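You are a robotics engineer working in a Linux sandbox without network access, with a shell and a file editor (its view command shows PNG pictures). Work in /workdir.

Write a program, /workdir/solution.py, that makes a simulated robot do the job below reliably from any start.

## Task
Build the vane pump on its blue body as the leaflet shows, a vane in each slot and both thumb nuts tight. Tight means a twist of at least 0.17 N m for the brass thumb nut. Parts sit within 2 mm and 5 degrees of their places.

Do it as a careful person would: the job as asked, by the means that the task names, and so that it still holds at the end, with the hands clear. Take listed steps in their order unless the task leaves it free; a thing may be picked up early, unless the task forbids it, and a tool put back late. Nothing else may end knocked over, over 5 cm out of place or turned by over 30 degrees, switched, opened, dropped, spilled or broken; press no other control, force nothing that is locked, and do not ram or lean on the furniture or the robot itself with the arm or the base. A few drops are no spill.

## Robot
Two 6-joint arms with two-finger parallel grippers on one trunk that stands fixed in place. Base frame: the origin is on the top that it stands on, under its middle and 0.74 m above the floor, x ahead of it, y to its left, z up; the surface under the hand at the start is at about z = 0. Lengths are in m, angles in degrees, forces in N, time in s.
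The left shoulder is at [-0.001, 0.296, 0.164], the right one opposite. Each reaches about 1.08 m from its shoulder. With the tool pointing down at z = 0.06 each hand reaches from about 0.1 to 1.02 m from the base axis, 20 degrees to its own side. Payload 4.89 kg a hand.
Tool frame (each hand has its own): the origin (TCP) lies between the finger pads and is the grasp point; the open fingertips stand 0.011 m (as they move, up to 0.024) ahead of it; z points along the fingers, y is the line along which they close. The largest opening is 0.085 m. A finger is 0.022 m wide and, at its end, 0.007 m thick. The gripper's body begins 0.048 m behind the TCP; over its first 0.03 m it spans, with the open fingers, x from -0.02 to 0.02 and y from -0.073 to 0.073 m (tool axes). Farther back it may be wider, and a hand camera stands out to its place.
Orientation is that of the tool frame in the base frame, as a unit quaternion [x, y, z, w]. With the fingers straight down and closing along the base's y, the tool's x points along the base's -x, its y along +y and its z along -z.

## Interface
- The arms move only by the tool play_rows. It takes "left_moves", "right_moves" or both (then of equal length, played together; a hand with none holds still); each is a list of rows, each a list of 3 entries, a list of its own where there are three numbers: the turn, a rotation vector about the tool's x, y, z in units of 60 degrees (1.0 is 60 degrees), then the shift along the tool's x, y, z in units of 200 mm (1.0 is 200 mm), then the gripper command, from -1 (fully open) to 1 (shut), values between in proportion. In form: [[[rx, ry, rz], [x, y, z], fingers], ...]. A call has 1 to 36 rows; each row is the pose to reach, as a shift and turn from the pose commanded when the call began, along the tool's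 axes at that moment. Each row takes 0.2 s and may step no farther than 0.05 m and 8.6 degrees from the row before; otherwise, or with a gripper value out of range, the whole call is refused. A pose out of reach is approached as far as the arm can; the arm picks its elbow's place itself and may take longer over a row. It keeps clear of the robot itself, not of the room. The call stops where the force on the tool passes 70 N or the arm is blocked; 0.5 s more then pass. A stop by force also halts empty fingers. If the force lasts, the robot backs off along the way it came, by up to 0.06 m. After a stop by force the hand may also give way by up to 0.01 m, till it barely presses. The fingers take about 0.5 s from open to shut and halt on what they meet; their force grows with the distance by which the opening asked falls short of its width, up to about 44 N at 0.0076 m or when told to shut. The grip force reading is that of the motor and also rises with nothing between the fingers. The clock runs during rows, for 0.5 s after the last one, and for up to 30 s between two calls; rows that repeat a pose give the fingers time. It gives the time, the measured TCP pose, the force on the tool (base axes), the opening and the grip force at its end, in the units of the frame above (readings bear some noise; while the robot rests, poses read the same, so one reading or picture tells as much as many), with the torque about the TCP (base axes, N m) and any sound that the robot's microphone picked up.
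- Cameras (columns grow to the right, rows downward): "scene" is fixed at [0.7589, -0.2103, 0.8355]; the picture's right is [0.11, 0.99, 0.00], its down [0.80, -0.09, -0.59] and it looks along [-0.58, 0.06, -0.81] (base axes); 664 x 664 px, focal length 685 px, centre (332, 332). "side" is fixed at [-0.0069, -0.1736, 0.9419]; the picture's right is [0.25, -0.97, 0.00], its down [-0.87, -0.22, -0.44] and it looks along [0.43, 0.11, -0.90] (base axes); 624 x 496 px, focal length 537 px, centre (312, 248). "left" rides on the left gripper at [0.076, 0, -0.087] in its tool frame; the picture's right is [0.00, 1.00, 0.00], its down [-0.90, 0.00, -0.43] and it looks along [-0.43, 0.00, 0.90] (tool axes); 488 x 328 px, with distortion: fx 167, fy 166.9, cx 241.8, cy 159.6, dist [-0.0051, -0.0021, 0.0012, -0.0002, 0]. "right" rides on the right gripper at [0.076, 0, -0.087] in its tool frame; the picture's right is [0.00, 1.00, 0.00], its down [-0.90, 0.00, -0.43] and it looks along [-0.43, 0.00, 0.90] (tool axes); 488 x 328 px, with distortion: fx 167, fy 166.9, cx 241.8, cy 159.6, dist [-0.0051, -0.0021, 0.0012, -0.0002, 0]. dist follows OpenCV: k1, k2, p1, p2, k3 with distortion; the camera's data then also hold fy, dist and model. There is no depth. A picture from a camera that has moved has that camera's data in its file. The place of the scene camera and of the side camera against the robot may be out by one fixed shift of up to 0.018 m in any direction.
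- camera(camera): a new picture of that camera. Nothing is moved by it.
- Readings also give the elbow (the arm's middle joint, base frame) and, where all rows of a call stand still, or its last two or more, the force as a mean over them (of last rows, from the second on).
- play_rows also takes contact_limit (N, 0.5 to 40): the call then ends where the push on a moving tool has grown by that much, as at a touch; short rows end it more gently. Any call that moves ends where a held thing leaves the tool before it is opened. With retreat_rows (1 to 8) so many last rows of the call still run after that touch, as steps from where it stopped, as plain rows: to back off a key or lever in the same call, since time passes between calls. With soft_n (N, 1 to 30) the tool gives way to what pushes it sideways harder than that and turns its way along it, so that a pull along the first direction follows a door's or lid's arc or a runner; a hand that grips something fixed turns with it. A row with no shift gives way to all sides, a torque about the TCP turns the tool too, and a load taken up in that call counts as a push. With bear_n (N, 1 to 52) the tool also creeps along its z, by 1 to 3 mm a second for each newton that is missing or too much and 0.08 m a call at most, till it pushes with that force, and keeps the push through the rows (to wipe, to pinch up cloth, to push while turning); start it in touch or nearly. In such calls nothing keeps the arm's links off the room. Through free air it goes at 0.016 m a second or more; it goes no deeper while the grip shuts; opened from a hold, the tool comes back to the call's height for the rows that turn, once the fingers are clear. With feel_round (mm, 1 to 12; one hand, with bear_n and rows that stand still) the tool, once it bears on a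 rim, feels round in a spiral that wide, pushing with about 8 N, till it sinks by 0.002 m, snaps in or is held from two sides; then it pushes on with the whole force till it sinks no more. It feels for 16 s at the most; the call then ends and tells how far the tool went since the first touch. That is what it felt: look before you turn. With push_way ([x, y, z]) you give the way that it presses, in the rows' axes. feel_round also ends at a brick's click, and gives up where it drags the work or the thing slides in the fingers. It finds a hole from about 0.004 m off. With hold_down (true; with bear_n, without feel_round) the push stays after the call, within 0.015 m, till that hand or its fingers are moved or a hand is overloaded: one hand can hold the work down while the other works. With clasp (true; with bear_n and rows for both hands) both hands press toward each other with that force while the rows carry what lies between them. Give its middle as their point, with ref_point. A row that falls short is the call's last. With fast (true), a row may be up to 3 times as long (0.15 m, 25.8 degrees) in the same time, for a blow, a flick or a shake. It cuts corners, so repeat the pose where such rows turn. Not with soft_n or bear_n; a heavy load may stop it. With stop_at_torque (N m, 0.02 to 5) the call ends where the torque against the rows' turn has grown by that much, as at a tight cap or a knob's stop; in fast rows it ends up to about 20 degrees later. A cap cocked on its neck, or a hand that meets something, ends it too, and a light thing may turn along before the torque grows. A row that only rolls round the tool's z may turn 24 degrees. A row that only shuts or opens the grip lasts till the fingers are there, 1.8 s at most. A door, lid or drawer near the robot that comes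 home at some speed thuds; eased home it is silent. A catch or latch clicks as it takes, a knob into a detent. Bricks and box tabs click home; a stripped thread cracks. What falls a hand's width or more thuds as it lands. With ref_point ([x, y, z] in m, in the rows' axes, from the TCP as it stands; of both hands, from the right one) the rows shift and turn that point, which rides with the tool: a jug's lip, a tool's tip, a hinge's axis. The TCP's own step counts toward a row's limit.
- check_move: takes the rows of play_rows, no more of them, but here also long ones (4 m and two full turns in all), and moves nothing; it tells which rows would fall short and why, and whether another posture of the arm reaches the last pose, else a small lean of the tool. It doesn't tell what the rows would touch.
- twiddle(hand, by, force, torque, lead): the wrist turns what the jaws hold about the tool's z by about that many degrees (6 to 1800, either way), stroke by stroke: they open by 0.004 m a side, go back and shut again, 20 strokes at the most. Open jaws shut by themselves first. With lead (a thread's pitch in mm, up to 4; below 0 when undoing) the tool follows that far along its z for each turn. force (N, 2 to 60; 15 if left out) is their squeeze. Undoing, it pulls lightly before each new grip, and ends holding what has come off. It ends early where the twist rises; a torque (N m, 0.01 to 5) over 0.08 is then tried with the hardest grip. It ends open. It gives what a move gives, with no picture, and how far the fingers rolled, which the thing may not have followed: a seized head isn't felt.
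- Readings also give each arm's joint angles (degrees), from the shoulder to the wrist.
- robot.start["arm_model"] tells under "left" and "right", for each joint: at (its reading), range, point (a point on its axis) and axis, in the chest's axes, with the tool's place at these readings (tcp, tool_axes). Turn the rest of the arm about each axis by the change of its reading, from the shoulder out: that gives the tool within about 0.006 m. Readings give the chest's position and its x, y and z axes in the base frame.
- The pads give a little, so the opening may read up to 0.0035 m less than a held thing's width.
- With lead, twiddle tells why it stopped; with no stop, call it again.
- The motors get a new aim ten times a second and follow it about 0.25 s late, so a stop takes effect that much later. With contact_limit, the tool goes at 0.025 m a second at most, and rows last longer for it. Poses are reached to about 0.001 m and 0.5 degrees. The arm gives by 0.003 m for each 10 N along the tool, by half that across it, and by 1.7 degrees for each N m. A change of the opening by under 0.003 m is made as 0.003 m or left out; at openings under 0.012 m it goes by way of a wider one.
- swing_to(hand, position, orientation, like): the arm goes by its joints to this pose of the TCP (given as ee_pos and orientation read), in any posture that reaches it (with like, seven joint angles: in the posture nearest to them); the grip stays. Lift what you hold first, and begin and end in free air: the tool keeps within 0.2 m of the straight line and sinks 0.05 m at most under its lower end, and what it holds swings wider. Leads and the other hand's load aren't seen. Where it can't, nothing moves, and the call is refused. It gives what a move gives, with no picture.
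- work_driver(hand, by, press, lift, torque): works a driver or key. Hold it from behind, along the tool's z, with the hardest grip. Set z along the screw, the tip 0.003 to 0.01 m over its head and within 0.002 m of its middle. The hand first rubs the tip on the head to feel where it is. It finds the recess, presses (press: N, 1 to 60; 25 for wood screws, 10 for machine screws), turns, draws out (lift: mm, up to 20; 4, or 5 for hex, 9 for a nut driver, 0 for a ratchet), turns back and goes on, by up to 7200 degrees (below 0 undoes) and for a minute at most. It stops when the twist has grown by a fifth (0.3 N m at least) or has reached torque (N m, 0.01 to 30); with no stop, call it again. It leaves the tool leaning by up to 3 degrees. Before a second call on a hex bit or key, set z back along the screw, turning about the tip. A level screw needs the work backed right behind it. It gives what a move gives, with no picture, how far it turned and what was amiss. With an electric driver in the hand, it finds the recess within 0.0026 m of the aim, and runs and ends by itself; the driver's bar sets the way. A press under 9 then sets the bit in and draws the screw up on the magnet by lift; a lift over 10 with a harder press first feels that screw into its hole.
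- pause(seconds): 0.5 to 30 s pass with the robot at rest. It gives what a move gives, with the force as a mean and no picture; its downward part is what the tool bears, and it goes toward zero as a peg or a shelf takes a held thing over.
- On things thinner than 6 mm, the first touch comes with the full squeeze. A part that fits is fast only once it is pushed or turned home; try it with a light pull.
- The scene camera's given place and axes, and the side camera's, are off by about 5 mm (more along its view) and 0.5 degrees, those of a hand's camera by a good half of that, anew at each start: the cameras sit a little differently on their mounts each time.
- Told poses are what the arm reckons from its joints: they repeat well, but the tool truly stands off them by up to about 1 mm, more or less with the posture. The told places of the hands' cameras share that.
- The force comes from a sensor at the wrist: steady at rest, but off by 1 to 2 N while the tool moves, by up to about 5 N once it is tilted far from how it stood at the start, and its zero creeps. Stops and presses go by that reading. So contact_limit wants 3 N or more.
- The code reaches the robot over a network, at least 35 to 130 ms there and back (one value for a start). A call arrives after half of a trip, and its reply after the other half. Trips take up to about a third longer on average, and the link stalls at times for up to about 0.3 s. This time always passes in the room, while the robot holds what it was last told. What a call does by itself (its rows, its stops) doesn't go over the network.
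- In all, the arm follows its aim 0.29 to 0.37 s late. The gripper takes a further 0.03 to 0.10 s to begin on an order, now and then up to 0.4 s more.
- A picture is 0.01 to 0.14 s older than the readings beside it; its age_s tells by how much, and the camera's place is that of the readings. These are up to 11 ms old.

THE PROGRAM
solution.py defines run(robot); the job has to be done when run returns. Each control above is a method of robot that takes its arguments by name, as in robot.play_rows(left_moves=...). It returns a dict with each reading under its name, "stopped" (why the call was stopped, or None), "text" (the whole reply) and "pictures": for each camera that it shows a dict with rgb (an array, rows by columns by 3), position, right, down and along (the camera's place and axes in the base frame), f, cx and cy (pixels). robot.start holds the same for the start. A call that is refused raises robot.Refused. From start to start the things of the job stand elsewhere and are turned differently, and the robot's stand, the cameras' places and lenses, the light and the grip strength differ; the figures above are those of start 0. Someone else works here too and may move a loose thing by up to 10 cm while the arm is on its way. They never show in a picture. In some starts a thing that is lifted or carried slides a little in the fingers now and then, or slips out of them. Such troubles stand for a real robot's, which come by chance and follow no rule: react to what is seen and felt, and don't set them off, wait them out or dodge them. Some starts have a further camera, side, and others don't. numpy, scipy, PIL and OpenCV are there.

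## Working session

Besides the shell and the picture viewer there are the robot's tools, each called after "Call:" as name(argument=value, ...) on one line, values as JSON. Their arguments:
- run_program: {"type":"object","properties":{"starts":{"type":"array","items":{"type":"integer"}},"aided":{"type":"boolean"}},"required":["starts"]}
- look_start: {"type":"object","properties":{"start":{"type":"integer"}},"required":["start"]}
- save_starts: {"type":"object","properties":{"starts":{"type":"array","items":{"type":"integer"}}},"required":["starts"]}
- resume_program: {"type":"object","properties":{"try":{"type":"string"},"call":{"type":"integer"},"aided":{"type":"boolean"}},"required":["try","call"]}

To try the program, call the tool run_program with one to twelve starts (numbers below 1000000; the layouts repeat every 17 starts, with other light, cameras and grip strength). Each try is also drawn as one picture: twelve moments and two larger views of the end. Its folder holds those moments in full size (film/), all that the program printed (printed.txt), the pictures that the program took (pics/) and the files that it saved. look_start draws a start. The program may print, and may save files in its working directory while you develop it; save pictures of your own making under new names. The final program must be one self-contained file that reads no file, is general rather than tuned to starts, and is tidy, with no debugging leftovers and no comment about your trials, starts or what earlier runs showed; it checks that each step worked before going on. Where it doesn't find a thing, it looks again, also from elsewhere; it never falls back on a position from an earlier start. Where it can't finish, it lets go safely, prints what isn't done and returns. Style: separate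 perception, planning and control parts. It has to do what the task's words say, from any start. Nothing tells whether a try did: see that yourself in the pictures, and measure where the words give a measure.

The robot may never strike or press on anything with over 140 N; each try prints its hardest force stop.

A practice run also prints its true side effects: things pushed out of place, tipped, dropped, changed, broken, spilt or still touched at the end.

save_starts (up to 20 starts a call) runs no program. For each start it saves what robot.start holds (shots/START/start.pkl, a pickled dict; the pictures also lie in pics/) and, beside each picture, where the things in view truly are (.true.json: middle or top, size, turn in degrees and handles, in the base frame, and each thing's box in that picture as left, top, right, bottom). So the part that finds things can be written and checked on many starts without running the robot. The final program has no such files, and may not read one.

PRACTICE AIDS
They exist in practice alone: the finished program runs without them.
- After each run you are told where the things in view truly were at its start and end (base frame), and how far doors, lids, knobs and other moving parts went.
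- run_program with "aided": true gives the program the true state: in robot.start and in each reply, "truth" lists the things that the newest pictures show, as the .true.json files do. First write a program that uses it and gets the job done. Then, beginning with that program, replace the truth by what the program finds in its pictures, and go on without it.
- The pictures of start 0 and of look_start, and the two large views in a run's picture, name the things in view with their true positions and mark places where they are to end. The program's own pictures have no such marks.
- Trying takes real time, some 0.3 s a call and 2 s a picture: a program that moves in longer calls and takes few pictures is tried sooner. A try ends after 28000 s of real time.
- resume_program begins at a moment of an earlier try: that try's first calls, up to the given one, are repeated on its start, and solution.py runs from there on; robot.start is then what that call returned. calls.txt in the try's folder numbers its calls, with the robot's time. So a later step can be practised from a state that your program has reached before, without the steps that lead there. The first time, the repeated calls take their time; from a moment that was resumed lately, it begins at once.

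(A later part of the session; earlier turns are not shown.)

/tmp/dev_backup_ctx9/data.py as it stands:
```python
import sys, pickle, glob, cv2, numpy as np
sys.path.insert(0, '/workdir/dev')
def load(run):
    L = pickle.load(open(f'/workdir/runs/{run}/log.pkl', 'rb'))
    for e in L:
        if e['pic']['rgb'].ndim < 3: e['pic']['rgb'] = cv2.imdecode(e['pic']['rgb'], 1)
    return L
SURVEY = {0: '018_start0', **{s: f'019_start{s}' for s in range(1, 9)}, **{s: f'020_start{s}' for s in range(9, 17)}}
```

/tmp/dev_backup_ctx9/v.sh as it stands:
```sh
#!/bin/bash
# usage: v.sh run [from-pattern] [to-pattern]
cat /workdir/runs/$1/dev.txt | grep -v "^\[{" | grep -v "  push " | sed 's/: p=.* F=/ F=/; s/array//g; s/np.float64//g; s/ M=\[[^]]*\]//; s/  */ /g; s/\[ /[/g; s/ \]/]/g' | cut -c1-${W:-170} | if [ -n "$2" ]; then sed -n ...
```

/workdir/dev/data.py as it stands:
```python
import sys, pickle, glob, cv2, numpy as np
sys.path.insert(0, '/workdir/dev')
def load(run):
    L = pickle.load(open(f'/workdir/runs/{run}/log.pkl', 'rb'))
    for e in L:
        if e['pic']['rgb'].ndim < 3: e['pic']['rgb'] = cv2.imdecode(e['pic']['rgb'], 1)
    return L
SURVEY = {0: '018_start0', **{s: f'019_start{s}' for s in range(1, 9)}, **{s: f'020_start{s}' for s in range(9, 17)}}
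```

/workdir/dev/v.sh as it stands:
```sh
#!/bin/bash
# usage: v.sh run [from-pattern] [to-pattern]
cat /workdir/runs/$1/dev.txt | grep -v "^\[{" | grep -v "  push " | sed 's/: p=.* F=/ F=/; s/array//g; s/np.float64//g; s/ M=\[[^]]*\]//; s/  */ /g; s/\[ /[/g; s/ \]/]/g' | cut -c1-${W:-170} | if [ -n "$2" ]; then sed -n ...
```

Call:
run_program(starts=[49,50,52,53,54,56,58,59], aided=true)

```text
start 49: the program ran to its end; ended at 2939 s after 1390 calls; force stops 0; side effects: none; picture: runs/037_start49/film.png
truly, at the start (base frame, m): pump dowel middle [0.258, -0.112, 0.029], turned 168.0 degrees; pump dowel middle [0.237, -0.205, 0.029], turned 168.0 degrees; hex drive shaft middle [0.248, -0.159, 0.053], turned -102.0 degrees; slotted rotor middle [0.105, 0.121, 0.013], turned 10.0 degrees; carbon vane middle [0.174, -0.093, 0.018], turned -102.0 degrees; carbon vane middle [0.164, -0.14, 0.018], turned -102.0 degrees; carbon vane middle [0.153, -0.187, 0.018], turned -102.0 degrees; carbon vane middle [0.211, -0.101, 0.018], turned -102.0 degrees; carbon vane middle [0.201, -0.148, 0.018], turned -102.0 degrees; carbon vane middle [0.19, -0.195, 0.018], turned -102.0 degrees; black cam ring middle [0.146, 0.273, 0.013], turned 56.0 degrees; pump cover middle [0.365, 0.167, 0.013], turned -131.0 degrees; brass thumb nut middle [0.45, -0.063, 0.011], turned -67.0 degrees; brass thumb nut middle [0.377, 0.057, 0.011], turned -78.0 degrees; vane pump leaflet middle [0.61, 0.088, 0.133], turned -94.0 degrees; change gear leaflet middle [0.589, -0.585, 0.133], turned -90.0 degrees
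truly, at the end (base frame, m): pump dowel middle [0.253, 0.029, 0.05], turned 145.0 degrees; pump dowel middle [0.333, 0.071, 0.05], turned 180.0 degrees; hex drive shaft middle [0.29, 0.055, 0.056], turned -90.0 degrees; slotted rotor middle [0.29, 0.055, 0.053], turned -30.0 degrees; carbon vane middle [0.272, 0.045, 0.053], turned -152.0 degrees; carbon vane middle [0.307, 0.065, 0.053], turned -150.0 degrees; carbon vane middle [0.29, 0.076, 0.053], turned -90.0 degrees; carbon vane middle [0.272, 0.066, 0.053], turned 151.0 degrees; carbon vane middle [0.29, 0.034, 0.053], turned -90.0 degrees; carbon vane middle [0.307, 0.045, 0.053], turned 151.0 degrees; black cam ring middle [0.292, 0.055, 0.053], turned -90.0 degrees; pump cover middle [0.293, 0.055, 0.079], turned -90.0 degrees; brass thumb nut middle [0.274, 0.098, 0.086], turned 175.0 degrees; brass thumb nut middle [0.306, 0.012, 0.086], turned -58.0 degrees; vane holder middle [0.21, -0.149, 0.007], turned -102.0 degrees; vane pump leaflet middle [0.61, 0.088, 0.133], turned -94.0 degrees
dowel 1: injected drop.
dowel 2: injected drop.
shaft: injected drop.
shaft: the part slipped from the fingers.
vane 1: injected drop.
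vane 1: the part slipped from the fingers.
vane 3: injected drop.
vane 3: the part slipped from the fingers.
vane 5: injected drop.
cover: injected drop.
thumb nut 1: injected drop.
solution.py:1737: UserWarning: Gimbal lock detected. Setting third angle to zero since it is not possible to uniquely determine all angles.
  part.trust_hunch(SURE - 0.03 * count)
solution.py:1923: UserWarning: Gimbal lock detected. Setting third angle to zero since it is not possible to uniquely determine all angles.
  plan = self.first_possible(part.place, lambda hand: relocations(
The pump is built and both thumb nuts are tight.

start 50: the program ran to its end; ended at 2225 s after 1112 calls; force stops 1, the hardest at 70 N; side effects: none; picture: runs/037_start50/film.png
truly, at the start (base frame, m): pump dowel middle [0.265, -0.096, 0.029], turned 158.0 degrees; pump dowel middle [0.229, -0.185, 0.029], turned 158.0 degrees; hex drive shaft middle [0.247, -0.141, 0.053], turned -112.0 degrees; slotted rotor middle [0.211, 0.142, 0.013], turned -134.0 degrees; carbon vane middle [0.185, -0.064, 0.018], turned -112.0 degrees; carbon vane middle [0.167, -0.108, 0.018], turned -112.0 degrees; carbon vane middle [0.149, -0.153, 0.018], turned -112.0 degrees; carbon vane middle [0.22, -0.078, 0.018], turned -112.0 degrees; carbon vane middle [0.202, -0.123, 0.018], turned -112.0 degrees; carbon vane middle [0.184, -0.167, 0.018], turned -112.0 degrees; black cam ring middle [0.266, 0.352, 0.013], turned 103.0 degrees; pump cover middle [0.4, 0.155, 0.013], turned -101.0 degrees; brass thumb nut middle [0.375, 0.012, 0.011], turned -134.0 degrees; brass thumb nut middle [0.401, -0.199, 0.011], turned 21.0 degrees; vane pump leaflet middle [0.597, 0.052, 0.133], turned -91.0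 degrees; change gear leaflet middle [0.588, -0.585, 0.133], turned -90.0 degrees
truly, at the end (base frame, m): pump dowel middle [0.253, 0.029, 0.05], turned 130.0 degrees; pump dowel middle [0.333, 0.07, 0.05], turned 180.0 degrees; hex drive shaft middle [0.29, 0.055, 0.056], turned -91.0 degrees; slotted rotor middle [0.29, 0.055, 0.053], turned -91.0 degrees; carbon vane middle [0.273, 0.046, 0.053], turned 30.0 degrees; carbon vane middle [0.307, 0.065, 0.053], turned -151.0 degrees; carbon vane middle [0.29, 0.075, 0.053], turned -91.0 degrees; carbon vane middle [0.273, 0.065, 0.053], turned -30.0 degrees; carbon vane middle [0.29, 0.034, 0.053], turned -91.0 degrees; carbon vane middle [0.308, 0.044, 0.053], turned 151.0 degrees; black cam ring middle [0.293, 0.055, 0.053], turned -90.0 degrees; pump cover middle [0.293, 0.055, 0.079], turned -90.0 degrees; brass thumb nut middle [0.274, 0.098, 0.086], turned -41.0 degrees; brass thumb nut middle [0.306, 0.012, 0.086], turned 40.0 degrees; vane holder middle [0.21, -0.126, 0.007], turned -112.0 degrees; vane pump leaflet middle [0.597, 0.052, 0.133], turned -91.0 degrees
dowel 1: injected drop.
solution.py:1729: UserWarning: Gimbal lock detected. Setting third angle to zero since it is not possible to uniquely determine all angles.
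  part.trust_hunch(SURE)
dowel 2: injected drop.
shaft: injected drop.
cam ring: injected drop.
vane 1: injected drop.
vane 3: injected drop.
vane 3: the part slipped from the fingers.
vane 3: the part slipped from the fingers.
vane 5: injected drop.
thumb nut 1: injected drop.
solution.py:1923: UserWarning: Gimbal lock detected. Setting third angle to zero since it is not possible to uniquely determine all angles.
  plan = self.first_possible(part.place, lambda hand: relocations(
The pump is built and both thumb nuts are tight.

start 52: the program ran to its end; ended at 2256 s after 1116 calls; force stops 0; side effects: none; picture: runs/037_start52/film.png
truly, at the start (base frame, m): pump dowel middle [0.357, -0.162, 0.029], turned 174.0 degrees; pump dowel middle [0.348, -0.257, 0.029], turned 174.0 degrees; hex drive shaft middle [0.353, -0.209, 0.053], turned -96.0 degrees; slotted rotor middle [0.181, 0.24, 0.013], turned 112.0 degrees; carbon vane middle [0.272, -0.153, 0.018], turned -96.0 degrees; carbon vane middle [0.267, -0.2, 0.018], turned -96.0 degrees; carbon vane middle [0.262, -0.248, 0.018], turned -96.0 degrees; carbon vane middle [0.31, -0.157, 0.018], turned -96.0 degrees; carbon vane middle [0.305, -0.204, 0.018], turned -96.0 degrees; carbon vane middle [0.3, -0.252, 0.018], turned -96.0 degrees; black cam ring middle [0.28, 0.082, 0.013], turned -87.0 degrees; pump cover middle [0.413, 0.153, 0.013], turned -105.0 degrees; brass thumb nut middle [0.243, -0.322, 0.011], turned -144.0 degrees; brass thumb nut middle [0.464, -0.133, 0.011], turned 158.0 degrees; change gear leaflet middle [0.589, -0.685, 0.133], turned -90.0 degrees; vane pump leaflet middle [0.607, -0.061, 0.133], turned -88.0 degrees
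truly, at the end (base frame, m): pump dowel middle [0.253, -0.071, 0.05], turned 148.0 degrees; pump dowel middle [0.333, -0.03, 0.05], turned 150.0 degrees; hex drive shaft middle [0.29, -0.045, 0.056], turned -90.0 degrees; slotted rotor middle [0.29, -0.045, 0.053], turned 90.0 degrees; black cam ring middle [0.293, -0.045, 0.053], turned -90.0 degrees; pump cover middle [0.292, -0.045, 0.079], turned -90.0 degrees; brass thumb nut middle [0.274, -0.002, 0.086], turned -156.0 degrees; brass thumb nut middle [0.306, -0.088, 0.086], turned 169.0 degrees; vane holder middle [0.314, -0.205, 0.007], turned -96.0 degrees; vane pump leaflet middle [0.607, -0.061, 0.133], turned -88.0 degrees
dowel 1: injected drop.
dowel 2: injected drop.
shaft: injected drop.
cam ring: injected drop.
vane 1: injected drop.
vane 1: the vane isn't between the fingers.
vane 3: injected drop.
vane 5: injected drop.
thumb nut 1: injected drop.
The pump is built and both thumb nuts are tight.

start 53: the program ran to its end; ended at 1953 s after 1012 calls; force stops 0; side effects: none; picture: runs/037_start53/film.png
truly, at the start (base frame, m): pump dowel middle [0.259, 0.056, 0.029], turned 176.0 degrees; pump dowel middle [0.253, -0.039, 0.029], turned 176.0 degrees; hex drive shaft middle [0.256, 0.008, 0.053], turned -94.0 degrees; slotted rotor middle [0.243, 0.382, 0.013], turned -116.0 degrees; carbon vane middle [0.173, 0.062, 0.018], turned -94.0 degrees; carbon vane middle [0.17, 0.014, 0.018], turned -94.0 degrees; carbon vane middle [0.167, -0.034, 0.018], turned -94.0 degrees; carbon vane middle [0.211, 0.06, 0.018], turned -94.0 degrees; carbon vane middle [0.208, 0.012, 0.018], turned -94.0 degrees; carbon vane middle [0.205, -0.036, 0.018], turned -94.0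 degrees; black cam ring middle [0.057, 0.161, 0.013], turned 45.0 degrees; pump cover middle [0.395, 0.309, 0.013], turned -149.0 degrees; brass thumb nut middle [0.383, 0.195, 0.011], turned -46.0 degrees; brass thumb nut middle [0.434, -0.053, 0.011], turned -8.0 degrees; vane holder middle [0.216, 0.011, 0.007], turned -94.0 degrees; vane pump leaflet middle [0.61, 0.197, 0.133], turned -84.0 degrees
truly, at the end (base frame, m): pump dowel middle [0.253, 0.129, 0.05], turned 175.0 degrees; pump dowel middle [0.333, 0.171, 0.05], turned -180.0 degrees; hex drive shaft middle [0.29, 0.155, 0.056], turned -90.0 degrees; carbon vane middle [0.308, 0.165, 0.053], turned -150.0 degrees; carbon vane middle [0.29, 0.175, 0.053], turned -90.0 degrees; carbon vane middle [0.273, 0.165, 0.053], turned 150.0 degrees; carbon vane middle [0.272, 0.145, 0.053], turned -150.0 degrees; carbon vane middle [0.29, 0.133, 0.053], turned -90.0 degrees; carbon vane middle [0.312, 0.142, 0.053], turned -29.0 degrees; black cam ring middle [0.293, 0.155, 0.053], turned -90.0 degrees; pump cover middle [0.293, 0.155, 0.079], turned -90.0 degrees; brass thumb nut middle [0.274, 0.198, 0.086], turned 6.0 degrees; brass thumb nut middle [0.306, 0.112, 0.086], turned 52.0 degrees; vane holder middle [0.216, 0.011, 0.007], turned -94.0 degrees; vane pump leaflet middle [0.61, 0.197, 0.133], turned -84.0 degrees
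dowel 1: injected drop.
dowel 2: injected drop.
shaft: injected drop.
rotor: injected drop.
rotor: the rotor isn't between the fingers.
vane 1: injected drop.
vane 3: injected drop.
vane 5: injected drop.
thumb nut 1: injected drop.
The pump is built and both thumb nuts are tight.

start 54: the program ran to its end; ended at 8940 s after 3703 calls; force stops 0; side effects: none; picture: runs/037_start54/film.png
truly, at the start (base frame, m): pump dowel middle [0.288, 0.358, 0.029], turned 157.0 degrees; pump dowel middle [0.251, 0.269, 0.029], turned 157.0 degrees; hex drive shaft middle [0.269, 0.314, 0.053], turned -113.0 degrees; slotted rotor middle [0.167, 0.891, 0.013], turned 115.0 degrees; carbon vane middle [0.209, 0.391, 0.018], turned -113.0 degrees; carbon vane middle [0.19, 0.347, 0.018], turned -113.0 degrees; carbon vane middle [0.172, 0.303, 0.018], turned -113.0 degrees; carbon vane middle [0.244, 0.377, 0.018], turned -113.0 degrees; carbon vane middle [0.225, 0.332, 0.018], turned -113.0 degrees; carbon vane middle [0.206, 0.288, 0.018], turned -113.0 degrees; black cam ring middle [0.05, 0.663, 0.013], turned 64.0 degrees; pump cover middle [0.376, 0.775, 0.013], turned -67.0 degrees; brass thumb nut middle [0.224, 0.653, 0.011], turned -42.0 degrees; brass thumb nut middle [0.374, 0.554, 0.011], turned -36.0 degrees; change gear leaflet middle [0.589, -0.085, 0.133], turned -90.0 degrees; brown fiber gear middle [0.35, 0.07, 0.006], turned -88.0 degrees
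truly, at the end (base frame, m): pump dowel middle [0.253, 0.529, 0.05], turned 179.0 degrees; hex drive shaft middle [0.29, 0.555, 0.056], turned -150.0 degrees; slotted rotor middle [0.29, 0.555, 0.053], turned 90.0 degrees; carbon vane middle [0.139, 0.379, 0.007], turned -49.0 degrees; carbon vane middle [0.309, 0.566, 0.053], turned -150.0 degrees; carbon vane middle [0.29, 0.576, 0.053], turned -90.0 degrees; carbon vane middle [0.273, 0.565, 0.053], turned -29.0 degrees; carbon vane middle [0.29, 0.532, 0.053], turned -93.0 degrees; carbon vane middle [0.308, 0.545, 0.053], turned 150.0 degrees; black cam ring middle [0.293, 0.555, 0.053], turned -90.0 degrees; pump cover middle [0.376, 0.775, 0.013], turned -67.0 degrees; brass thumb nut middle [0.224, 0.653, 0.011], turned -42.0 degrees; brass thumb nut middle [0.374, 0.554, 0.011], turned -36.0 degrees; vane holder middle [0.235, 0.329, 0.007], turned -113.0 degrees; vane pump leaflet middle [0.628, 0.604, 0.133], turned -88.0 degrees; yellow brass gear middle [0.255, 0.16, 0.006], turned -93.0 degrees
dowel 1: injected drop.
dowel 2: injected drop.
shaft: injected drop.
vane 1: injected drop.
vane 1: the part slipped from the fingers.
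vane 3: injected drop.
vane 5: injected drop.
solution.py:1923: UserWarning: Gimbal lock detected. Setting third angle to zero since it is not possible to uniquely determine all angles.
  plan = self.first_possible(part.place, lambda hand: relocations(
vane 6: the vane is out of reach.
vane 6: the vane is out of reach.
vane 6: the vane is out of reach.
vane 6: the vane is out of reach.
vane 6: the vane isn't at its place.
vane 6: the vane is out of reach.
vane 6: the vane is out of reach.
vane 6: the vane isn't at its place.
vane 6: the vane isn't between the fingers.
solution.py:1737: UserWarning: Gimbal lock detected. Setting third angle to zero since it is not possible to uniquely determine all angles.
  part.trust_hunch(SURE - 0.03 * count)
vane 6: the vane isn't between the fingers.
solution.py:1894: UserWarning: Gimbal lock detected. Setting third angle to zero since it is not possible to uniquely determine all angles.
  plan = self.first_possible(part.place, lambda hand: drags(hand, kind, part.place, things))
vane 6: the vane is out of reach.
vane 6: the vane isn't between the fingers.
vane 6: the vane isn't at its place.
vane 6: the vane is out of reach.
vane 6: the vane is out of reach.
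Stopped: the vane 6 couldn't be fitted. Not done: vane 6, cover, thumb nut 1, thumb nut 2.

start 56: the program ran to its end; ended at 2793 s after 1287 calls; force stops 0; side effects: none; picture: runs/037_start56/film.png
truly, at the start (base frame, m): pump dowel middle [0.287, -0.086, 0.029], turned -172.0 degrees; pump dowel middle [0.3, -0.181, 0.029], turned -172.0 degrees; hex drive shaft middle [0.294, -0.134, 0.053], turned -82.0 degrees; slotted rotor middle [0.182, 0.287, 0.013], turned -169.0 degrees; carbon vane middle [0.202, -0.098, 0.018], turned -82.0 degrees; carbon vane middle [0.209, -0.146, 0.018], turned -82.0 degrees; carbon vane middle [0.215, -0.193, 0.018], turned -82.0 degrees; carbon vane middle [0.239, -0.093, 0.018], turned -82.0 degrees; carbon vane middle [0.246, -0.14, 0.018], turned -82.0 degrees; carbon vane middle [0.253, -0.188, 0.018], turned -82.0 degrees; black cam ring middle [0.153, 0.033, 0.013], turned -119.0 degrees; pump cover middle [0.34, 0.249, 0.013], turned 109.0 degrees; brass thumb nut middle [0.384, 0.019, 0.011], turned -103.0 degrees; brass thumb nut middle [0.311, -0.268, 0.011], turned -124.0 degrees; vane pump leaflet middle [0.596, 0.079, 0.133], turned -92.0 degrees; bright steel gear middle [0.35, -0.34, 0.006], turned -91.0 degrees
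truly, at the end (base frame, m): pump dowel middle [0.253, 0.029, 0.05], turned 110.0 degrees; hex drive shaft middle [0.29, 0.055, 0.056], turned 86.0 degrees; slotted rotor middle [0.29, 0.055, 0.053], turned -154.0 degrees; carbon vane middle [0.271, 0.046, 0.053], turned -154.0 degrees; carbon vane middle [0.308, 0.064, 0.053], turned -153.0 degrees; carbon vane middle [0.291, 0.077, 0.053], turned -92.0 degrees; carbon vane middle [0.289, 0.033, 0.053], turned -92.0 degrees; carbon vane middle [0.307, 0.045, 0.053], turned 147.0 degrees; black cam ring middle [0.293, 0.055, 0.053], turned -90.0 degrees; pump cover middle [0.293, 0.055, 0.079], turned -90.0 degrees; brass thumb nut middle [0.306, 0.012, 0.086], turned -91.0 degrees; brass thumb nut middle [0.274, 0.098, 0.086], turned -4.0 degrees; vane holder middle [0.254, -0.139, 0.007], turned -82.0 degrees; vane pump leaflet middle [0.596, 0.079, 0.133], turned -92.0 degrees
dowel 1: injected drop.
dowel 2: injected drop.
solution.py:1729: UserWarning: Gimbal lock detected. Setting third angle to zero since it is not possible to uniquely determine all angles.
  part.trust_hunch(SURE)
shaft: injected drop.
shaft: the part slipped from the fingers.
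solution.py:1923: UserWarning: Gimbal lock detected. Setting third angle to zero since it is not possible to uniquely determine all angles.
  plan = self.first_possible(part.place, lambda hand: relocations(
cam ring: injected drop.
vane 1: injected drop.
vane 3: injected drop.
vane 5: injected drop.
thumb nut 1: injected drop.
thumb nut 2: the part slipped from the fingers.
The pump is built and both thumb nuts are tight.

start 58: the program ran to its end; ended at 2216 s after 1099 calls; force stops 0; side effects: none; picture: runs/037_start58/film.png
truly, at the start (base frame, m): pump dowel middle [0.353, -0.096, 0.029], turned 159.0 degrees; pump dowel middle [0.318, -0.185, 0.029], turned 159.0 degrees; hex drive shaft middle [0.335, -0.141, 0.053], turned -111.0 degrees; slotted rotor middle [0.187, 0.261, 0.013], turned -30.0 degrees; carbon vane middle [0.273, -0.064, 0.018], turned -111.0 degrees; carbon vane middle [0.255, -0.109, 0.018], turned -111.0 degrees; carbon vane middle [0.238, -0.154, 0.018], turned -111.0 degrees; carbon vane middle [0.308, -0.078, 0.018], turned -111.0 degrees; carbon vane middle [0.291, -0.123, 0.018], turned -111.0 degrees; carbon vane middle [0.273, -0.168, 0.018], turned -111.0 degrees; black cam ring middle [0.148, 0.051, 0.013], turned -179.0 degrees; pump cover middle [0.355, 0.273, 0.013], turned -94.0 degrees; brass thumb nut middle [0.382, 0.126, 0.011], turned -14.0 degrees; brass thumb nut middle [0.465, -0.028, 0.011], turned -91.0 degrees; vane pump leaflet middle [0.609, 0.064, 0.133], turned -89.0 degrees; change gear leaflet middle [0.588, -0.585, 0.133], turned -90.0 degrees
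truly, at the end (base frame, m): pump dowel middle [0.252, 0.029, 0.05], turned -149.0 degrees; pump dowel middle [0.333, 0.07, 0.05], turned 180.0 degrees; hex drive shaft middle [0.29, 0.055, 0.056], turned -90.0 degrees; slotted rotor middle [0.29, 0.055, 0.053], turned -30.0 degrees; carbon vane middle [0.308, 0.065, 0.053], turned -150.0 degrees; carbon vane middle [0.29, 0.075, 0.053], turned -90.0 degrees; carbon vane middle [0.272, 0.065, 0.053], turned 150.0 degrees; carbon vane middle [0.272, 0.045, 0.053], turned -151.0 degrees; carbon vane middle [0.29, 0.035, 0.053], turned -90.0 degrees; carbon vane middle [0.307, 0.045, 0.053], turned 152.0 degrees; black cam ring middle [0.293, 0.055, 0.053], turned -90.0 degrees; pump cover middle [0.293, 0.055, 0.079], turned -90.0 degrees; brass thumb nut middle [0.306, 0.012, 0.086], turned 43.0 degrees; brass thumb nut middle [0.274, 0.098, 0.086], turned -41.0 degrees; vane holder middle [0.298, -0.126, 0.007], turned -111.0 degrees; vane pump leaflet middle [0.609, 0.064, 0.133], turned -89.0 degrees
dowel 1: injected drop.
dowel 2: injected drop.
shaft: injected drop.
cam ring: injected drop.
vane 1: injected drop.
vane 3: injected drop.
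vane 5: injected drop.
thumb nut 1: injected drop.
The pump is built and both thumb nuts are tight.

start 59: the program ran to its end; ended at 1869 s after 944 calls; force stops 0; side effects: none; picture: runs/037_start59/film.png
truly, at the start (base frame, m): pump dowel middle [0.379, -0.021, 0.029], turned 162.0 degrees; pump dowel middle [0.349, -0.112, 0.029], turned 162.0 degrees; hex drive shaft middle [0.364, -0.066, 0.053], turned -108.0 degrees; slotted rotor middle [0.268, 0.287, 0.013], turned 17.0 degrees; carbon vane middle [0.297, 0.006, 0.018], turned -108.0 degrees; carbon vane middle [0.282, -0.039, 0.018], turned -108.0 degrees; carbon vane middle [0.267, -0.085, 0.018], turned -108.0 degrees; carbon vane middle [0.333, -0.006, 0.018], turned -108.0 degrees; carbon vane middle [0.318, -0.051, 0.018], turned -108.0 degrees; carbon vane middle [0.303, -0.097, 0.018], turned -108.0 degrees; black cam ring middle [0.119, 0.087, 0.013], turned 105.0 degrees; pump cover middle [0.425, 0.199, 0.013], turned 35.0 degrees; brass thumb nut middle [0.246, -0.185, 0.011], turned -27.0 degrees; brass thumb nut middle [0.207, -0.082, 0.011], turned -86.0 degrees; vane pump leaflet middle [0.622, 0.26, 0.133], turned -88.0 degrees; change gear leaflet middle [0.589, -0.485, 0.133], turned -90.0 degrees
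truly, at the end (base frame, m): pump dowel middle [0.253, 0.129, 0.05], turned -179.0 degrees; pump dowel middle [0.333, 0.171, 0.05], turned -180.0 degrees; hex drive shaft middle [0.29, 0.155, 0.056], turned -89.0 degrees; slotted rotor middle [0.29, 0.155, 0.053], turned 30.0 degrees; carbon vane middle [0.29, 0.175, 0.053], turned -90.0 degrees; carbon vane middle [0.273, 0.165, 0.053], turned 150.0 degrees; carbon vane middle [0.273, 0.145, 0.053], turned -150.0 degrees; carbon vane middle [0.29, 0.135, 0.053], turned -90.0 degrees; carbon vane middle [0.308, 0.145, 0.053], turned 150.0 degrees; carbon vane middle [0.308, 0.166, 0.053], turned -150.0 degrees; black cam ring middle [0.293, 0.155, 0.053], turned -90.0 degrees; pump cover middle [0.293, 0.155, 0.079], turned -90.0 degrees; brass thumb nut middle [0.306, 0.112, 0.086], turned -10.0 degrees; brass thumb nut middle [0.275, 0.198, 0.086], turned -94.0 degrees; vane holder middle [0.326, -0.054, 0.007], turned -108.0 degrees; vane pump leaflet middle [0.622, 0.26, 0.133], turned -88.0 degrees
dowel 1: injected drop.
dowel 2: injected drop.
shaft: injected drop.
cam ring: injected drop.
vane 1: injected drop.
vane 2: the part slipped from the fingers.
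vane 3: injected drop.
vane 5: injected drop.
vane 5: the part slipped from the fingers.
thumb nut 1: injected drop.
The pump is built and both thumb nuts are tight.
```

```bash
cd /workdir/dev; grep -n "passed its" /workdir/runs/037_start50/dev.txt | cut -c1-330 | head -3; grep -n -B6 -m1 "stops so far" /workdir/runs/037_start50/dev.txt | cut -c1-260; echo; W=210 ./v.sh 037_start54 "== vane 6" | grep -v "check \|slot \|last \|holder " | sed -n 1,50p
```

```text
155-  534.9 r       push 12 miss [-0.14  0.47  6.66]: p=[253.52  29.33 100.87] yaw=45.28 F=[ 0.5  0.7 12.3] M=[0.03 0.17 0.01] w=0.0 g=31.7 
156-  536.0 r       push 13 miss [ 0.06 -0.03  6.66]: p=[253.72  28.83 100.87] yaw=45.28 F=[-1.   1.1 17. ] M=[0.04 0.09 0.02] w=0.0 g=32.4 
157-  537.0 r       push 14 miss [-0.34  0.17  5.66]: p=[253.32  29.03  99.87] yaw=45.28 F=[-0.1  1.4 18.1] M=[0.02 0.18 0.03] w=0.0 g=31.5 
158-  538.2 r       push 15 miss [ 0.16 -0.33  4.36]: p=[253.82  28.53  98.57] yaw=45.28 F=[-0.3  0.9 18.9] M=[0.05 0.19 0.03] w=0.0 g=32.0 
159-  539.3 r       push 16 miss [0.56 0.27 3.96]: p=[254.22  29.13  98.17] yaw=45.28 F=[ 1.1  2.1 21.9] M=[0.06 0.16 0.04] w=0.0 g=31.8 
160-  540.4 r       push 17 miss [0.56 0.17 3.96]: p=[254.22  29.03  98.17] yaw=45.28 F=[ 0.7  1.6 24.5] M=[0.04 0.15 0.03] w=0.0 g=31.7 
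161:  542.8 r pressed, proud 0.06: p=[254.02  28.73  98.27] yaw=45.28 F=[0.3 0.  0.5] M=[0.05 0.08 0.  ] w=0.0 g=31.6 ['stops so far: 1, the hardest at 70 N']

== vane 6 
 stock [208. 391.] [154, 155]
 fits vane [154, 155] [([236, 565, 15], 90, 0.4, 44), ([239, 528, 53], 5, 0.39, 51), ([240, 550, 15], 90, 0.34, 42), ([239, 539, 20], 0, 0.3, 41)] T [([139, 379, 7], 90), ([273, 565, 53], 180)]
 fits vane [156, 157, 158] [([256, 587, 20], 0, 0.43, 82), ([257, 591, 15], 90, 0.41, 88), ([247, 557, 20], 0, 0.35, 66), ([236, 563, 20], 0, 0.35, 60)] T [([139, 379, 7], 90), ([273, 565, 53], 180)]
 fits vane [159, 160] [([244, 557, 20], 0, 0.58, 67), ([248, 552, 20], 0, 0.55, 36), ([245, 556, 20], 3, 0.5, 55), ([247, 552, 21], 1, 0.38, 42)] T [([139, 379, 7], 90), ([273, 565, 53], 180)]
 => [243.97 556.69 7.5] [122.6 0. 0.] 0.58 T d=[29. 8.3 32.5] yaw=28 tilt=180
 pinches {'left': 0} spots 8
 pinches {'left': 0} spots 8
 1832.2 l TROUBLE the vane is out of reach F=[0.1 -0.2 -0.3] w=85.3 g=0.0 
== vane 6 recover
 stock [244. 557.] [161, 162, 163]
 fits vane [161, 162, 163] [([236, 562, 20], 0, 0.38, 70), ([239, 562, 20], 0, 0.36, 70), ([243, 551, 15], 90, 0.32, 90), ([245, 545, 20], 0, 0.29, 74)] T [([139, 379, 7], 90), ([273, 565, 53], 180)]
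 fits vane [164, 165, 166] [([257, 591, 15], 90, 0.44, 87), ([253, 583, 20], 0, 0.44, 63), ([246, 557, 20], 0, 0.31, 70), ([247, 548, 15], 90, 0.28, 87)] T [([139, 379, 7], 90), ([273, 565, 53], 180)]
 stock [244. 557.] [167, 168, 169]
 fits vane [167, 168, 169] [([239, 562, 20], 3, 0.38, 66), ([246, 546, 20], 3, 0.32, 71), ([246, 546, 20], 0, 0.27, 71), ([244, 552, 15], 90, 0.26, 89)] T [([139, 379, 7], 90), ([273, 565, 53], 180)]
 fits vane [170, 171, 172] [([257, 587, 20], 0, 0.46, 81), ([246, 548, 15], 90, 0.38, 78), ([258, 590, 15], 90, 0.41, 89), ([259, 590, 15], 89, 0.39, 71)] T [([139, 379, 7], 90), ([273, 565, 53], 180)]
 stock [208. 391.] [173, 174]
 fits vane [173, 174] [([238, 533, 47], 90, 0.48, 47), ([240, 546, 20], 0, 0.34, 40), ([242, 545, 20], 5, 0.3, 38), ([242, 547, 68], 90, 0.24, 59)] T [([139, 379, 7], 90), ([273, 565, 53], 180)]
 fits vane [175, 176] [([247, 545, 20], 0, 0.48, 41), ([246, 546, 20], 0, 0.46, 50), ([243, 561, 20], 0, 0.42, 72), ([247, 553, 20], 0, 0.39, 41)] T [([139, 379, 7], 90), ([273, 565, 53], 180)]
 stock [150. 555.] [177, 178]
 fits vane [177, 178] [([239, 541, 15], 90, 0.38, 71), ([235, 539, 68], 90, 0.35, 59), ([253, 583, 20], 0, 0.33, 74), ([240, 556, 15], 90, 0.22, 71)] T [([139, 379, 7], 90), ([273, 565, 53], 180)]
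 => [246.83 544.67 7.5] [84.05 0. 0.] 0.48 T d=[26.2 20.3 32.5] yaw=67 tilt=180
 pinches {'left': 0} spots 8
 pinches {'left': 0} spots 8
 2005.4 l TROUBLE the vane is out of reach F=[0.8 -0.7 0.3] w=85.3 g=0.0 
== vane 6 recover
 stock [247. 545.] [179, 180, 181]
 fits vane [179, 180, 181] [([241, 558, 20], 0, 0.38, 73), ([241, 549, 47], 90, 0.35, 103), ([245, 543, 20], 0, 0.3, 62), ([243, 552, 15], 90, 0.3, 81)] T [([139, 379, 7], 90), ([273, 565, 53], 180)]
 fits vane [182, 183, 184] [([246, 550, 47], 90, 0.2, 73), ([257, 590, 15], 90, 0.35, 53), ([246, 548, 15], 90, 0.16, 52), ([248, 553, 20], 0, 0.16, 35)] T [([139, 379, 7], 90), ([273, 565, 53], 180)]
 stock [247. 545.] [185, 186, 187]
 fits vane [185, 186, 187] [([244, 551, 15], 90, 0.32, 78), ([238, 562, 20], 0, 0.39, 71), ([244, 552, 15], 91, 0.28, 77), ([242, 550, 47], 90, 0.16, 103)] T [([139, 379, 7], 90), ([273, 565, 53], 180)]
 fits vane [188, 189, 190] [([249, 549, 15], 90, 0.37, 59), ([256, 588, 20], 0, 0.47, 81), ([246, 548, 15], 90, 0.29, 85), ([248, 554, 20], 0, 0.25, 58)] T [([139, 379, 7], 90), ([273, 565, 53], 180)]
 stock [208. 391.] [191, 192]
 fits vane [191, 192] [([240, 546, 20], 0, 0.32, 43), ([281, 538, 79], 0, 0.29, 80), ([281, 538, 79], 0, 0.28, 80), ([236, 554, 15], 90, 0.12, 49)] T [([139, 379, 7], 90), ([273, 565, 53], 180)]
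 stock [150. 555.] [193, 194]
 fits vane [193, 194] [([244, 555, 20], 0, 0.21, 78), ([254, 583, 20], 0, 0.33, 74), ([238, 557, 15], 90, 0.15, 66), ([237, 546, 20], 0, 0.13, 64)] T [([139, 379, 7], 90), ([273, 565, 53], 180)]
 => [255.83 587.7 7.5] [60.3 0. 0.] 0.47 T d=[17.2 -22.7 32.5] yaw=-89 tilt=180
 pinches {'left': 0} spots 8
 pinches {'left': 0} spots 8
 plan left grasp [0.72 16.02 46.97] [74.7 30. 0.] w 0.0 goal [231.83 587.7 7.5] [60.3 0. 0.] drop 0.0 leans 30 30
 2192.8 l on top [0.22101198 0.34172115 -6.26122437] F=[-0.1 -1.6 0.] w=0.0 g=29.5 
 2197.7 l dragged F=[0.2 -0.9 0.3] w=0.0 g=29.9 
 stock [232. 588.] [195, 196, 197]
 fits vane [195, 196, 197] [([246, 549, 15], 90, 0.15, 85), ([257, 584, 20], 0, 0.23, 66), ([258, 590, 15], 90, 0.23, 87), ([242, 549, 20], 0, 0.07, 78)] T [([139, 379, 7], 90), ([273, 565, 53], 180)]
== vane 6 
 stock [256. 588.] [198, 199, 200]
 fits vane [198, 199, 200] [([242, 560, 20], 0, 0.31, 71), ([260, 593, 20], 0, 0.37, 87), ([241, 551, 20], 0, 0.19, 93), ([260, 594, 25], 2, 0.33, 85)] T [([139, 379, 7], 90), ([273, 565, 53], 180)]
 fits vane [201, 202, 203] [([262, 602, 21], 0, 0.25, 56), ([272, 563, 68], 90, 0.18, 156), ([279, 570, 79], 0, 0.16, 125), ([279, 583, 68], 90, 0.15, 135)] T [([139, 379, 7], 90), ([273, 565, 53], 180)]
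 fits vane [204, 205, 206] [([247, 554, 20], 0, 0.23, 40), ([248, 551, 17], 88, 0.2, 45), ([245, 554, 20], 0, 0.18, 48), ([240, 561, 20], 0, 0.24, 57)] T [([139, 379, 7], 90), ([273, 565, 53], 180)]
 stock [208. 391.] [207, 208]
```

```bash
cd /workdir/dev && W=210 ./v.sh 037_start54 "== vane 5" "== vane 6" | grep -v "check \|slot \|last \|holder " | sed -n 1,30p; W=250 ./v.sh 037_start54 "== vane 6" | grep "stock\|139, 379, 7\], 9., 0\|\[1[34][0-9], 3[78][0-9], [0-9]*\], [0-9]*, " | cut -c1-150 | awk '{print}' | sed -n 1,70p | tr '\n' ';' | cut -c1-3500
```

```text
== vane 5 
 pinches {'left': 25} spots 8
 plan left grasp [0. 21.35 32.74] [-90. -35. 0.] w 14.8 goal [400. 314.91 0.] [150. 0. 0.] drop 0.0 leans 55 35
 1387.3 l down [-0.0659592 0.01253962 -1.01214597] F=[-1.5 -0.6 0.6] w=19.2 g=0.6 
 1388.4 l shut F=[-1.4 -1.1 -0.3] w=14.9 g=22.2 
 1410.2 l set down [0.14 0.28 0.4] [-0.03 -0.34 -0.01] F=[0. -0.4 1.2] w=14.9 g=21.4 
 1411.3 l opened F=[-0.1 -0.6 0.3] w=26.7 g=0.2 
 stock [400. 315.] [128, 129, 130]
 fits vane [128, 129, 130] [([354, 167, 13], 0, 0.2, 104), ([357, 184, 7], 90, 0.17, 134), ([357, 182, 8], 82, 0.13, 130), ([348, 185, 2], 90, 0.11, 167)] T [([139, 379, 7], 90)]
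== vane 5 
 plan left grasp [0. 0. 40.41] [180. -0. 0.] w 4.9 goal [272.25 564.96 40.] [-29.83 0. 0.] drop 12 leans 0 0
 located 131 [399.12 314.92 0.] [150.07 0. 0.] 0.8 41 T d=[-0.1 -0.9 0.] yaw=-0 tilt=0
 located 132 [399.05 315.08 0.] [150.1 0. 0.] 0.77 83 T d=[-0.1 -1.1 0.] yaw=-0 tilt=0
 1448.1 l shut F=[0. -1.5 2.1] w=4.9 g=33.8 
 in hand 133 T d=[0.4 -0.8 -0.] yaw=0 tilt=1
DROPPED vane 5 71
 1455.3 l TROUBLE injected drop F=[0.3 -0.2 0.5] w=0.0 g=30.1 
== vane 5 recover
 1458.3 l opened F=[0.2 -0.2 0.5] w=16.7 g=0.2 
 stock [401. 314.] [134, 135, 136]
 fits vane [134, 135, 136] [([431, 330, 2], 90, 0.79, 174), ([350, 186, 2], 90, 0.14, 167), ([356, 182, 7], 90, 0.12, 131), ([358, 154, 2], 90, 0.1, 121)] T [([139, 379, 7], 90), ([431, 329, 3], 90)]
 fits vane [137, 138, 139] [([431, 330, 2], 90, 0.8, 167), ([431, 330, 2], 90, 0.8, 167), ([431, 330, 3], 92, 0.76, 167), ([431, 330, 3], 92, 0.76, 167)] T [([139, 379, 7], 90), ([431, 329, 3], 90)]
 => [419.42 323.23 2.45] [118.98 0. 90.] 0.8 T d=[0.2 -0.5 0.5] yaw=0 tilt=90
 fits vane [134, 135, 136] [([350, 186, 2], 90, 0.14, 167), ([356, 182, 7], 90, 0.12, 131), ([358, 154, 2], 90, 0.1, 121), ([348, 150, 2], 90, 0.1, 128)] T [([139, 379, 7], 90), ([431, 329, 3], 90)]
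 pinches {'left': 36} spots 8
 plan left grasp [0. 22.77 13.] [-90. -90. 0.] w 14.8 goal [393.5 286.17 2.45] [30. -0. 90.] drop 0.0 leans 0 0
 1535.5 l down [-0.02174632 0.06063033 -1.76478449] F=[0.8 -1.2 1.2] w=18.4 g=0.1 
 1536.7 l shut F=[0.1 -0.5 4.7] w=14.9 g=22.0 
 1553.6 l set down [-0.06 0.48 0.22] [-0.05 0.05 -0.07] F=[0.6 -0.2 1.2] w=14.3 g=21.7 
 1554.8 l opened F=[0.8 -0.2 1.1] w=26.7 g=0.0 
 stock [208. 391.] [154, 155]; stock [244. 557.] [161, 162, 163]; stock [244. 557.] [167, 168, 169]; stock [208. 391.] [173, 174]; stock [150. 555.] [177, 178]; stock [247. 545.] [179, 180, 181]; stock [247. 545.] [185, 186, 187]; stock [208. 391.] [191, 192]; stock [150. 555.] [193, 194]; stock [232. 588.] [195, 196, 197]; stock [256. 588.] [198, 199, 200]; stock [208. 391.] [207, 208]; stock [150. 555.] [211, 212]; stock [244. 558.] [213, 214, 215]; stock [244. 558.] [219, 220, 221]; stock [208. 391.] [222, 223]; stock [150. 555.] [227, 228]; stock [290. 705.] [229, 230, 231]; stock [232. 588.] [232, 233, 234]; stock [256. 588.] [235, 236, 237]; stock [208. 391.] [238, 239]; stock [150. 555.] [240, 241]; stock [290. 705.] [245, 246, 247]; stock [150. 255.] [251, 252]; stock [290. 598.] [256, 257, 258]; stock [285. 638.] [262, 263, 264]; stock [285. 614.] [271, 272, 273]; stock [208. 391.] [277, 278]; stock [290. 705.] [279, 280, 281]; stock [279. 611.] [283, 284, 285]; stock [279. 611.] [289, 290, 291]; stock [208. 391.] [295, 296]; stock [290. 705.] [302, 303, 304]; stock [150. 555.] [308, 309]; stock [430. 555.] [313, 314, 315]; stock [150. 255.] [319, 320]; stock [246. 552.] [324, 325, 326]; stock [246. 552.] [330, 331, 332]; stock [208. 391.] [339, 340]; stock [290. 705.] [341, 342, 343]; stock [150. 555.] [344, 345]; stock [430. 555.] [349, 350, 351]; stock [150.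 255.] [355, 356]; stock [150. 705.] [360, 361, 362]; stock [290. 255.] [363, 364, 365]; stock [256. 588.] [366, 367, 368]; stock [256. 588.] [369, 370, 371]; stock [208. 391.] [372, 373]; stock [290. 705.] [376, 377, 378]; stock [150. 555.] [379, 380]; stock [430. 555.] [384, 385, 386]; stock [150. 255.] [393, 394]; stock [150. 705.] [398, 399, 400]; stock [290. 255.] [401, 402, 403]; stock [430. 705.] [407, 408, 409]; stock [316. 614.] [415, 416, 417]; stock [303. 638.] [421, 422, 423]; stock [297. 615.] [424, 425, 426]; stock [278. 614.] [430, 431, 432]; stock [278. 614.] [439, 440, 441]; stock [208. 391.] [445, 446]; stock [290. 705.] [450, 451, 452]; stock [150. 555.] [453, 454]; stock [430. 555.] [461, 462, 463]; stock [430. 705.] [467, 468, 469]; stock [150. 255.] [470, 471]; stock [150. 705.] [475, 476, 477]; stock [294. 614.] [478, 479, 480]; stock [294. 614.] [481, 482, 483]; stock [208. 391.] [487, 488];
```

```bash
cd /workdir/dev && python -c "
from data import *
L=load('037_start54')
import numpy as np
ims=[cv2.cvtColor(L[i]['pic']['rgb'],cv2.COLOR_RGB2BGR) for i in (154,155,159,160)]
im=np.vstack([np.hstack(ims[:2]),np.hstack(ims[2:])])
cv2.imwrite('/tmp/a.png',cv2.resize(im,None,fx=1.4,fy=1.4,interpolation=cv2.INTER_CUBIC))
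"
```

```text
(no output)
```

View /tmp/a.png

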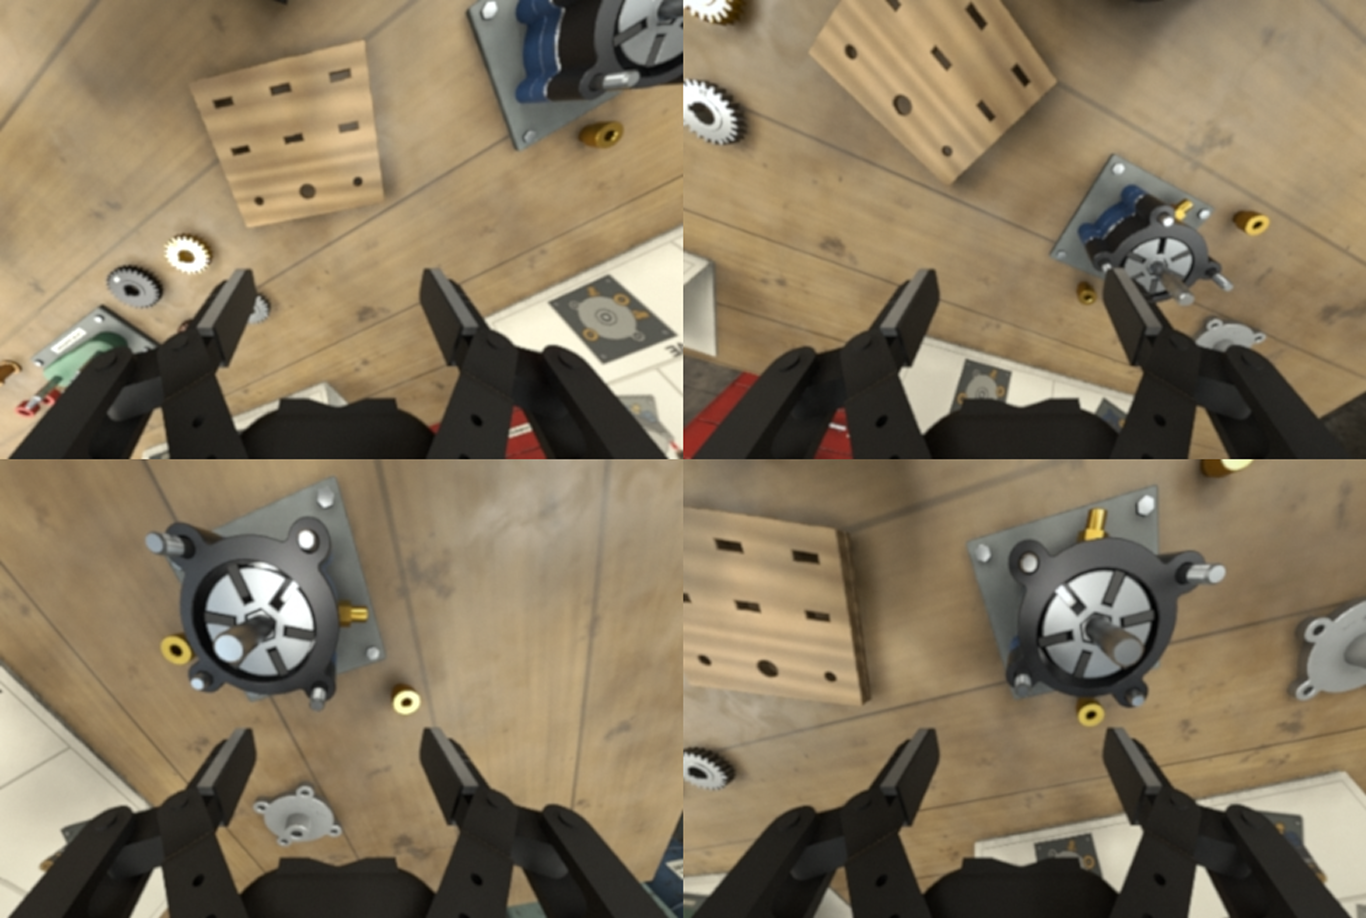

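```bash
cd /workdir/runs && for d in 02[4-9]_* 03*; do [ -f $d/dev.txt ] && grep -m1 -B1 "stops so far" $d/dev.txt | sed 's/: p=.* F=/ F=/; s/ M=\[[^]]*\]//' | cut -c1-170 | sed "s/^/$d /"; done | head -40; ls -d 02[4-9]_* 03* | wc -l; grep -h "push" 037_start50/dev.txt | sed -n 1,60p | sed 's/: p=.* F=/ F=/; s/ M=.*//' | tail -32
```

```text
031_start10  1569.2 r shut F=[ 0.1 -1.5  0.9] w=14.8 g=44.7 
031_start10  1570.0 r TROUBLE the vane is stuck F=[ 1.5 -0.3 -1.8] w=14.8 g=44.8 ['stops so far: 1, the hardest at 94 N', 'stopped in row 1 (right hand): the force on the tool passed
031_start5    fits shaft [967, 968, 969] [([273, 405, 8], 90, 0.41, 227), ([282, 318, 48], 0, 0.28, 178), ([285, 319, 48], 180, 0.22, 179), ([281, 318, 48], 1, 0.21, 173)] T [([303,
031_start5  6969.3 r TROUBLE the right arm was stopped in row 6 (left hand): the arm was blocked (upper arm on something outside); the commanded pose is now the measured one F=[ 1.4
033_start33   plan left grasp [ 0.   22.33 13.  ] [180.   0.  90.] w 26 goal [ 400.   -117.91    2.45] [-180.    0.   90.] drop 0.0 leans 0 0
033_start33  1986.1 l shut F=[0.1 0.8 0.5] w=0.0 g=29.3 ['stops so far: 1, the hardest at 219 N', 'stopped in row 1 (left hand): the force on the tool passed its limit at 219 N (the 
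037_start50   540.4 r       push 17 miss [0.56 0.17 3.96] F=[ 0.7  1.6 24.5] w=0.0 g=31.7 
037_start50   542.8 r pressed, proud 0.06 F=[0.3 0.  0.5] w=0.0 g=31.6 ['stops so far: 1, the hardest at 70 N']
58
  311.5 r       push 13 miss [-0.26  0.18  9.57] F=[-0.3  1.2 22.4]
  312.6 r       push 14 miss [ 0.24 -0.02  8.47] F=[-0.7  1.5 23.2]
  313.7 r       push 15 miss [-0.26  0.18  6.37] F=[-1.   1.1 22.8]
  314.8 r       push 16 miss [ 0.14 -0.22  4.97] F=[-0.5  1.6 23.3]
  315.9 r       push 17 miss [-0.26  0.28  3.97] F=[-0.1  1.1 25.4]
  317.1 r       push 18 miss [-0.26  0.18  3.97] F=[ 0.   1.9 27.8]
  318.2 r       push 19 miss [-0.26  0.18  3.97] F=[-0.4  1.7 30.3]
  319.3 r       push 20 miss [-0.16  0.18  3.97] F=[-1.   0.3 35.1]
  320.4 r       push 21 miss [0.04 0.28 3.97] F=[-0.9  0.2 37.4]
  321.5 r       push 22 miss [-0.06 -0.22  3.97] F=[-0.7  0.4 41.7]
  322.6 r       push 23 miss [ 0.04 -0.22  3.87] F=[-3.3 -2.2 44.9]
  323.8 r       push 24 miss [ 0.34 -0.22  3.87] F=[-2.5 -0.8 49.6]
  324.9 r       push 25 miss [0.24 0.18 3.87] F=[ 1.3 -0.8 50.3]
  345.2 r       push 1 miss [0.54 0.31 3.29] F=[0.3 1.7 3.1]
  361.8 r       push 1 miss [-0.01  0.07  6.15] F=[ 2.1 -1.1 -1.5]
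  362.9 r       push 2 miss [ 0.09 -0.03  4.95] F=[ 1.7 -1.2 -1.3]
  364.0 r       push 3 miss [ 0.09 -0.03  4.05] F=[ 1.7 -1.7  2.6]
  493.7 r       push 1 miss [-0.29  0.4   3.71] F=[ 0.   0.7 -0.1]
  494.8 r       push 2 miss [ 0.01 -0.4   3.11] F=[0.1 1.2 0.9]
  495.9 r       push 3 miss [0.21 0.   2.21] F=[0.7 1.6 1.7]
  497.0 r       push 4 miss [0.31 0.2  2.01] F=[0.2 0.9 5.1]
  499.4 r       push 1 miss [0.41 0.26 9.01] F=[0.1 0.2 2.7]
  500.5 r       push 2 miss [0.21 0.26 8.91] F=[ 0.8 -0.2  7.5]
  501.6 r       push 3 miss [0.21 0.26 8.11] F=[0.5 1.4 8.2]
  502.7 r       push 4 miss [ 0.11 -0.04  6.61] F=[0.7 1.8 8.7]
  503.8 r       push 5 miss [0.11 0.06 5.31] F=[0.7 2.1 9. ]
  504.9 r       push 6 miss [0.11 0.06 5.31] F=[ 0.4  1.3 12.6]
  506.1 r       push 7 miss [0.21 0.06 4.81] F=[-0.4  0.6 16. ]
  507.1 r       push 8 miss [-0.19 -0.24  3.71] F=[ 1.4  1.  16.7]
  508.2 r       push 9 miss [0.11 0.16 2.31] F=[-0.2  0.5 16.3]
  509.4 r       push 10 miss [0.21 0.06 1.71] F=[-0.3  0.4 18.1]
  510.5 r       push 11 miss [-0.09  0.06  0.51] F=[ 1.1  0.1 19. ]
```

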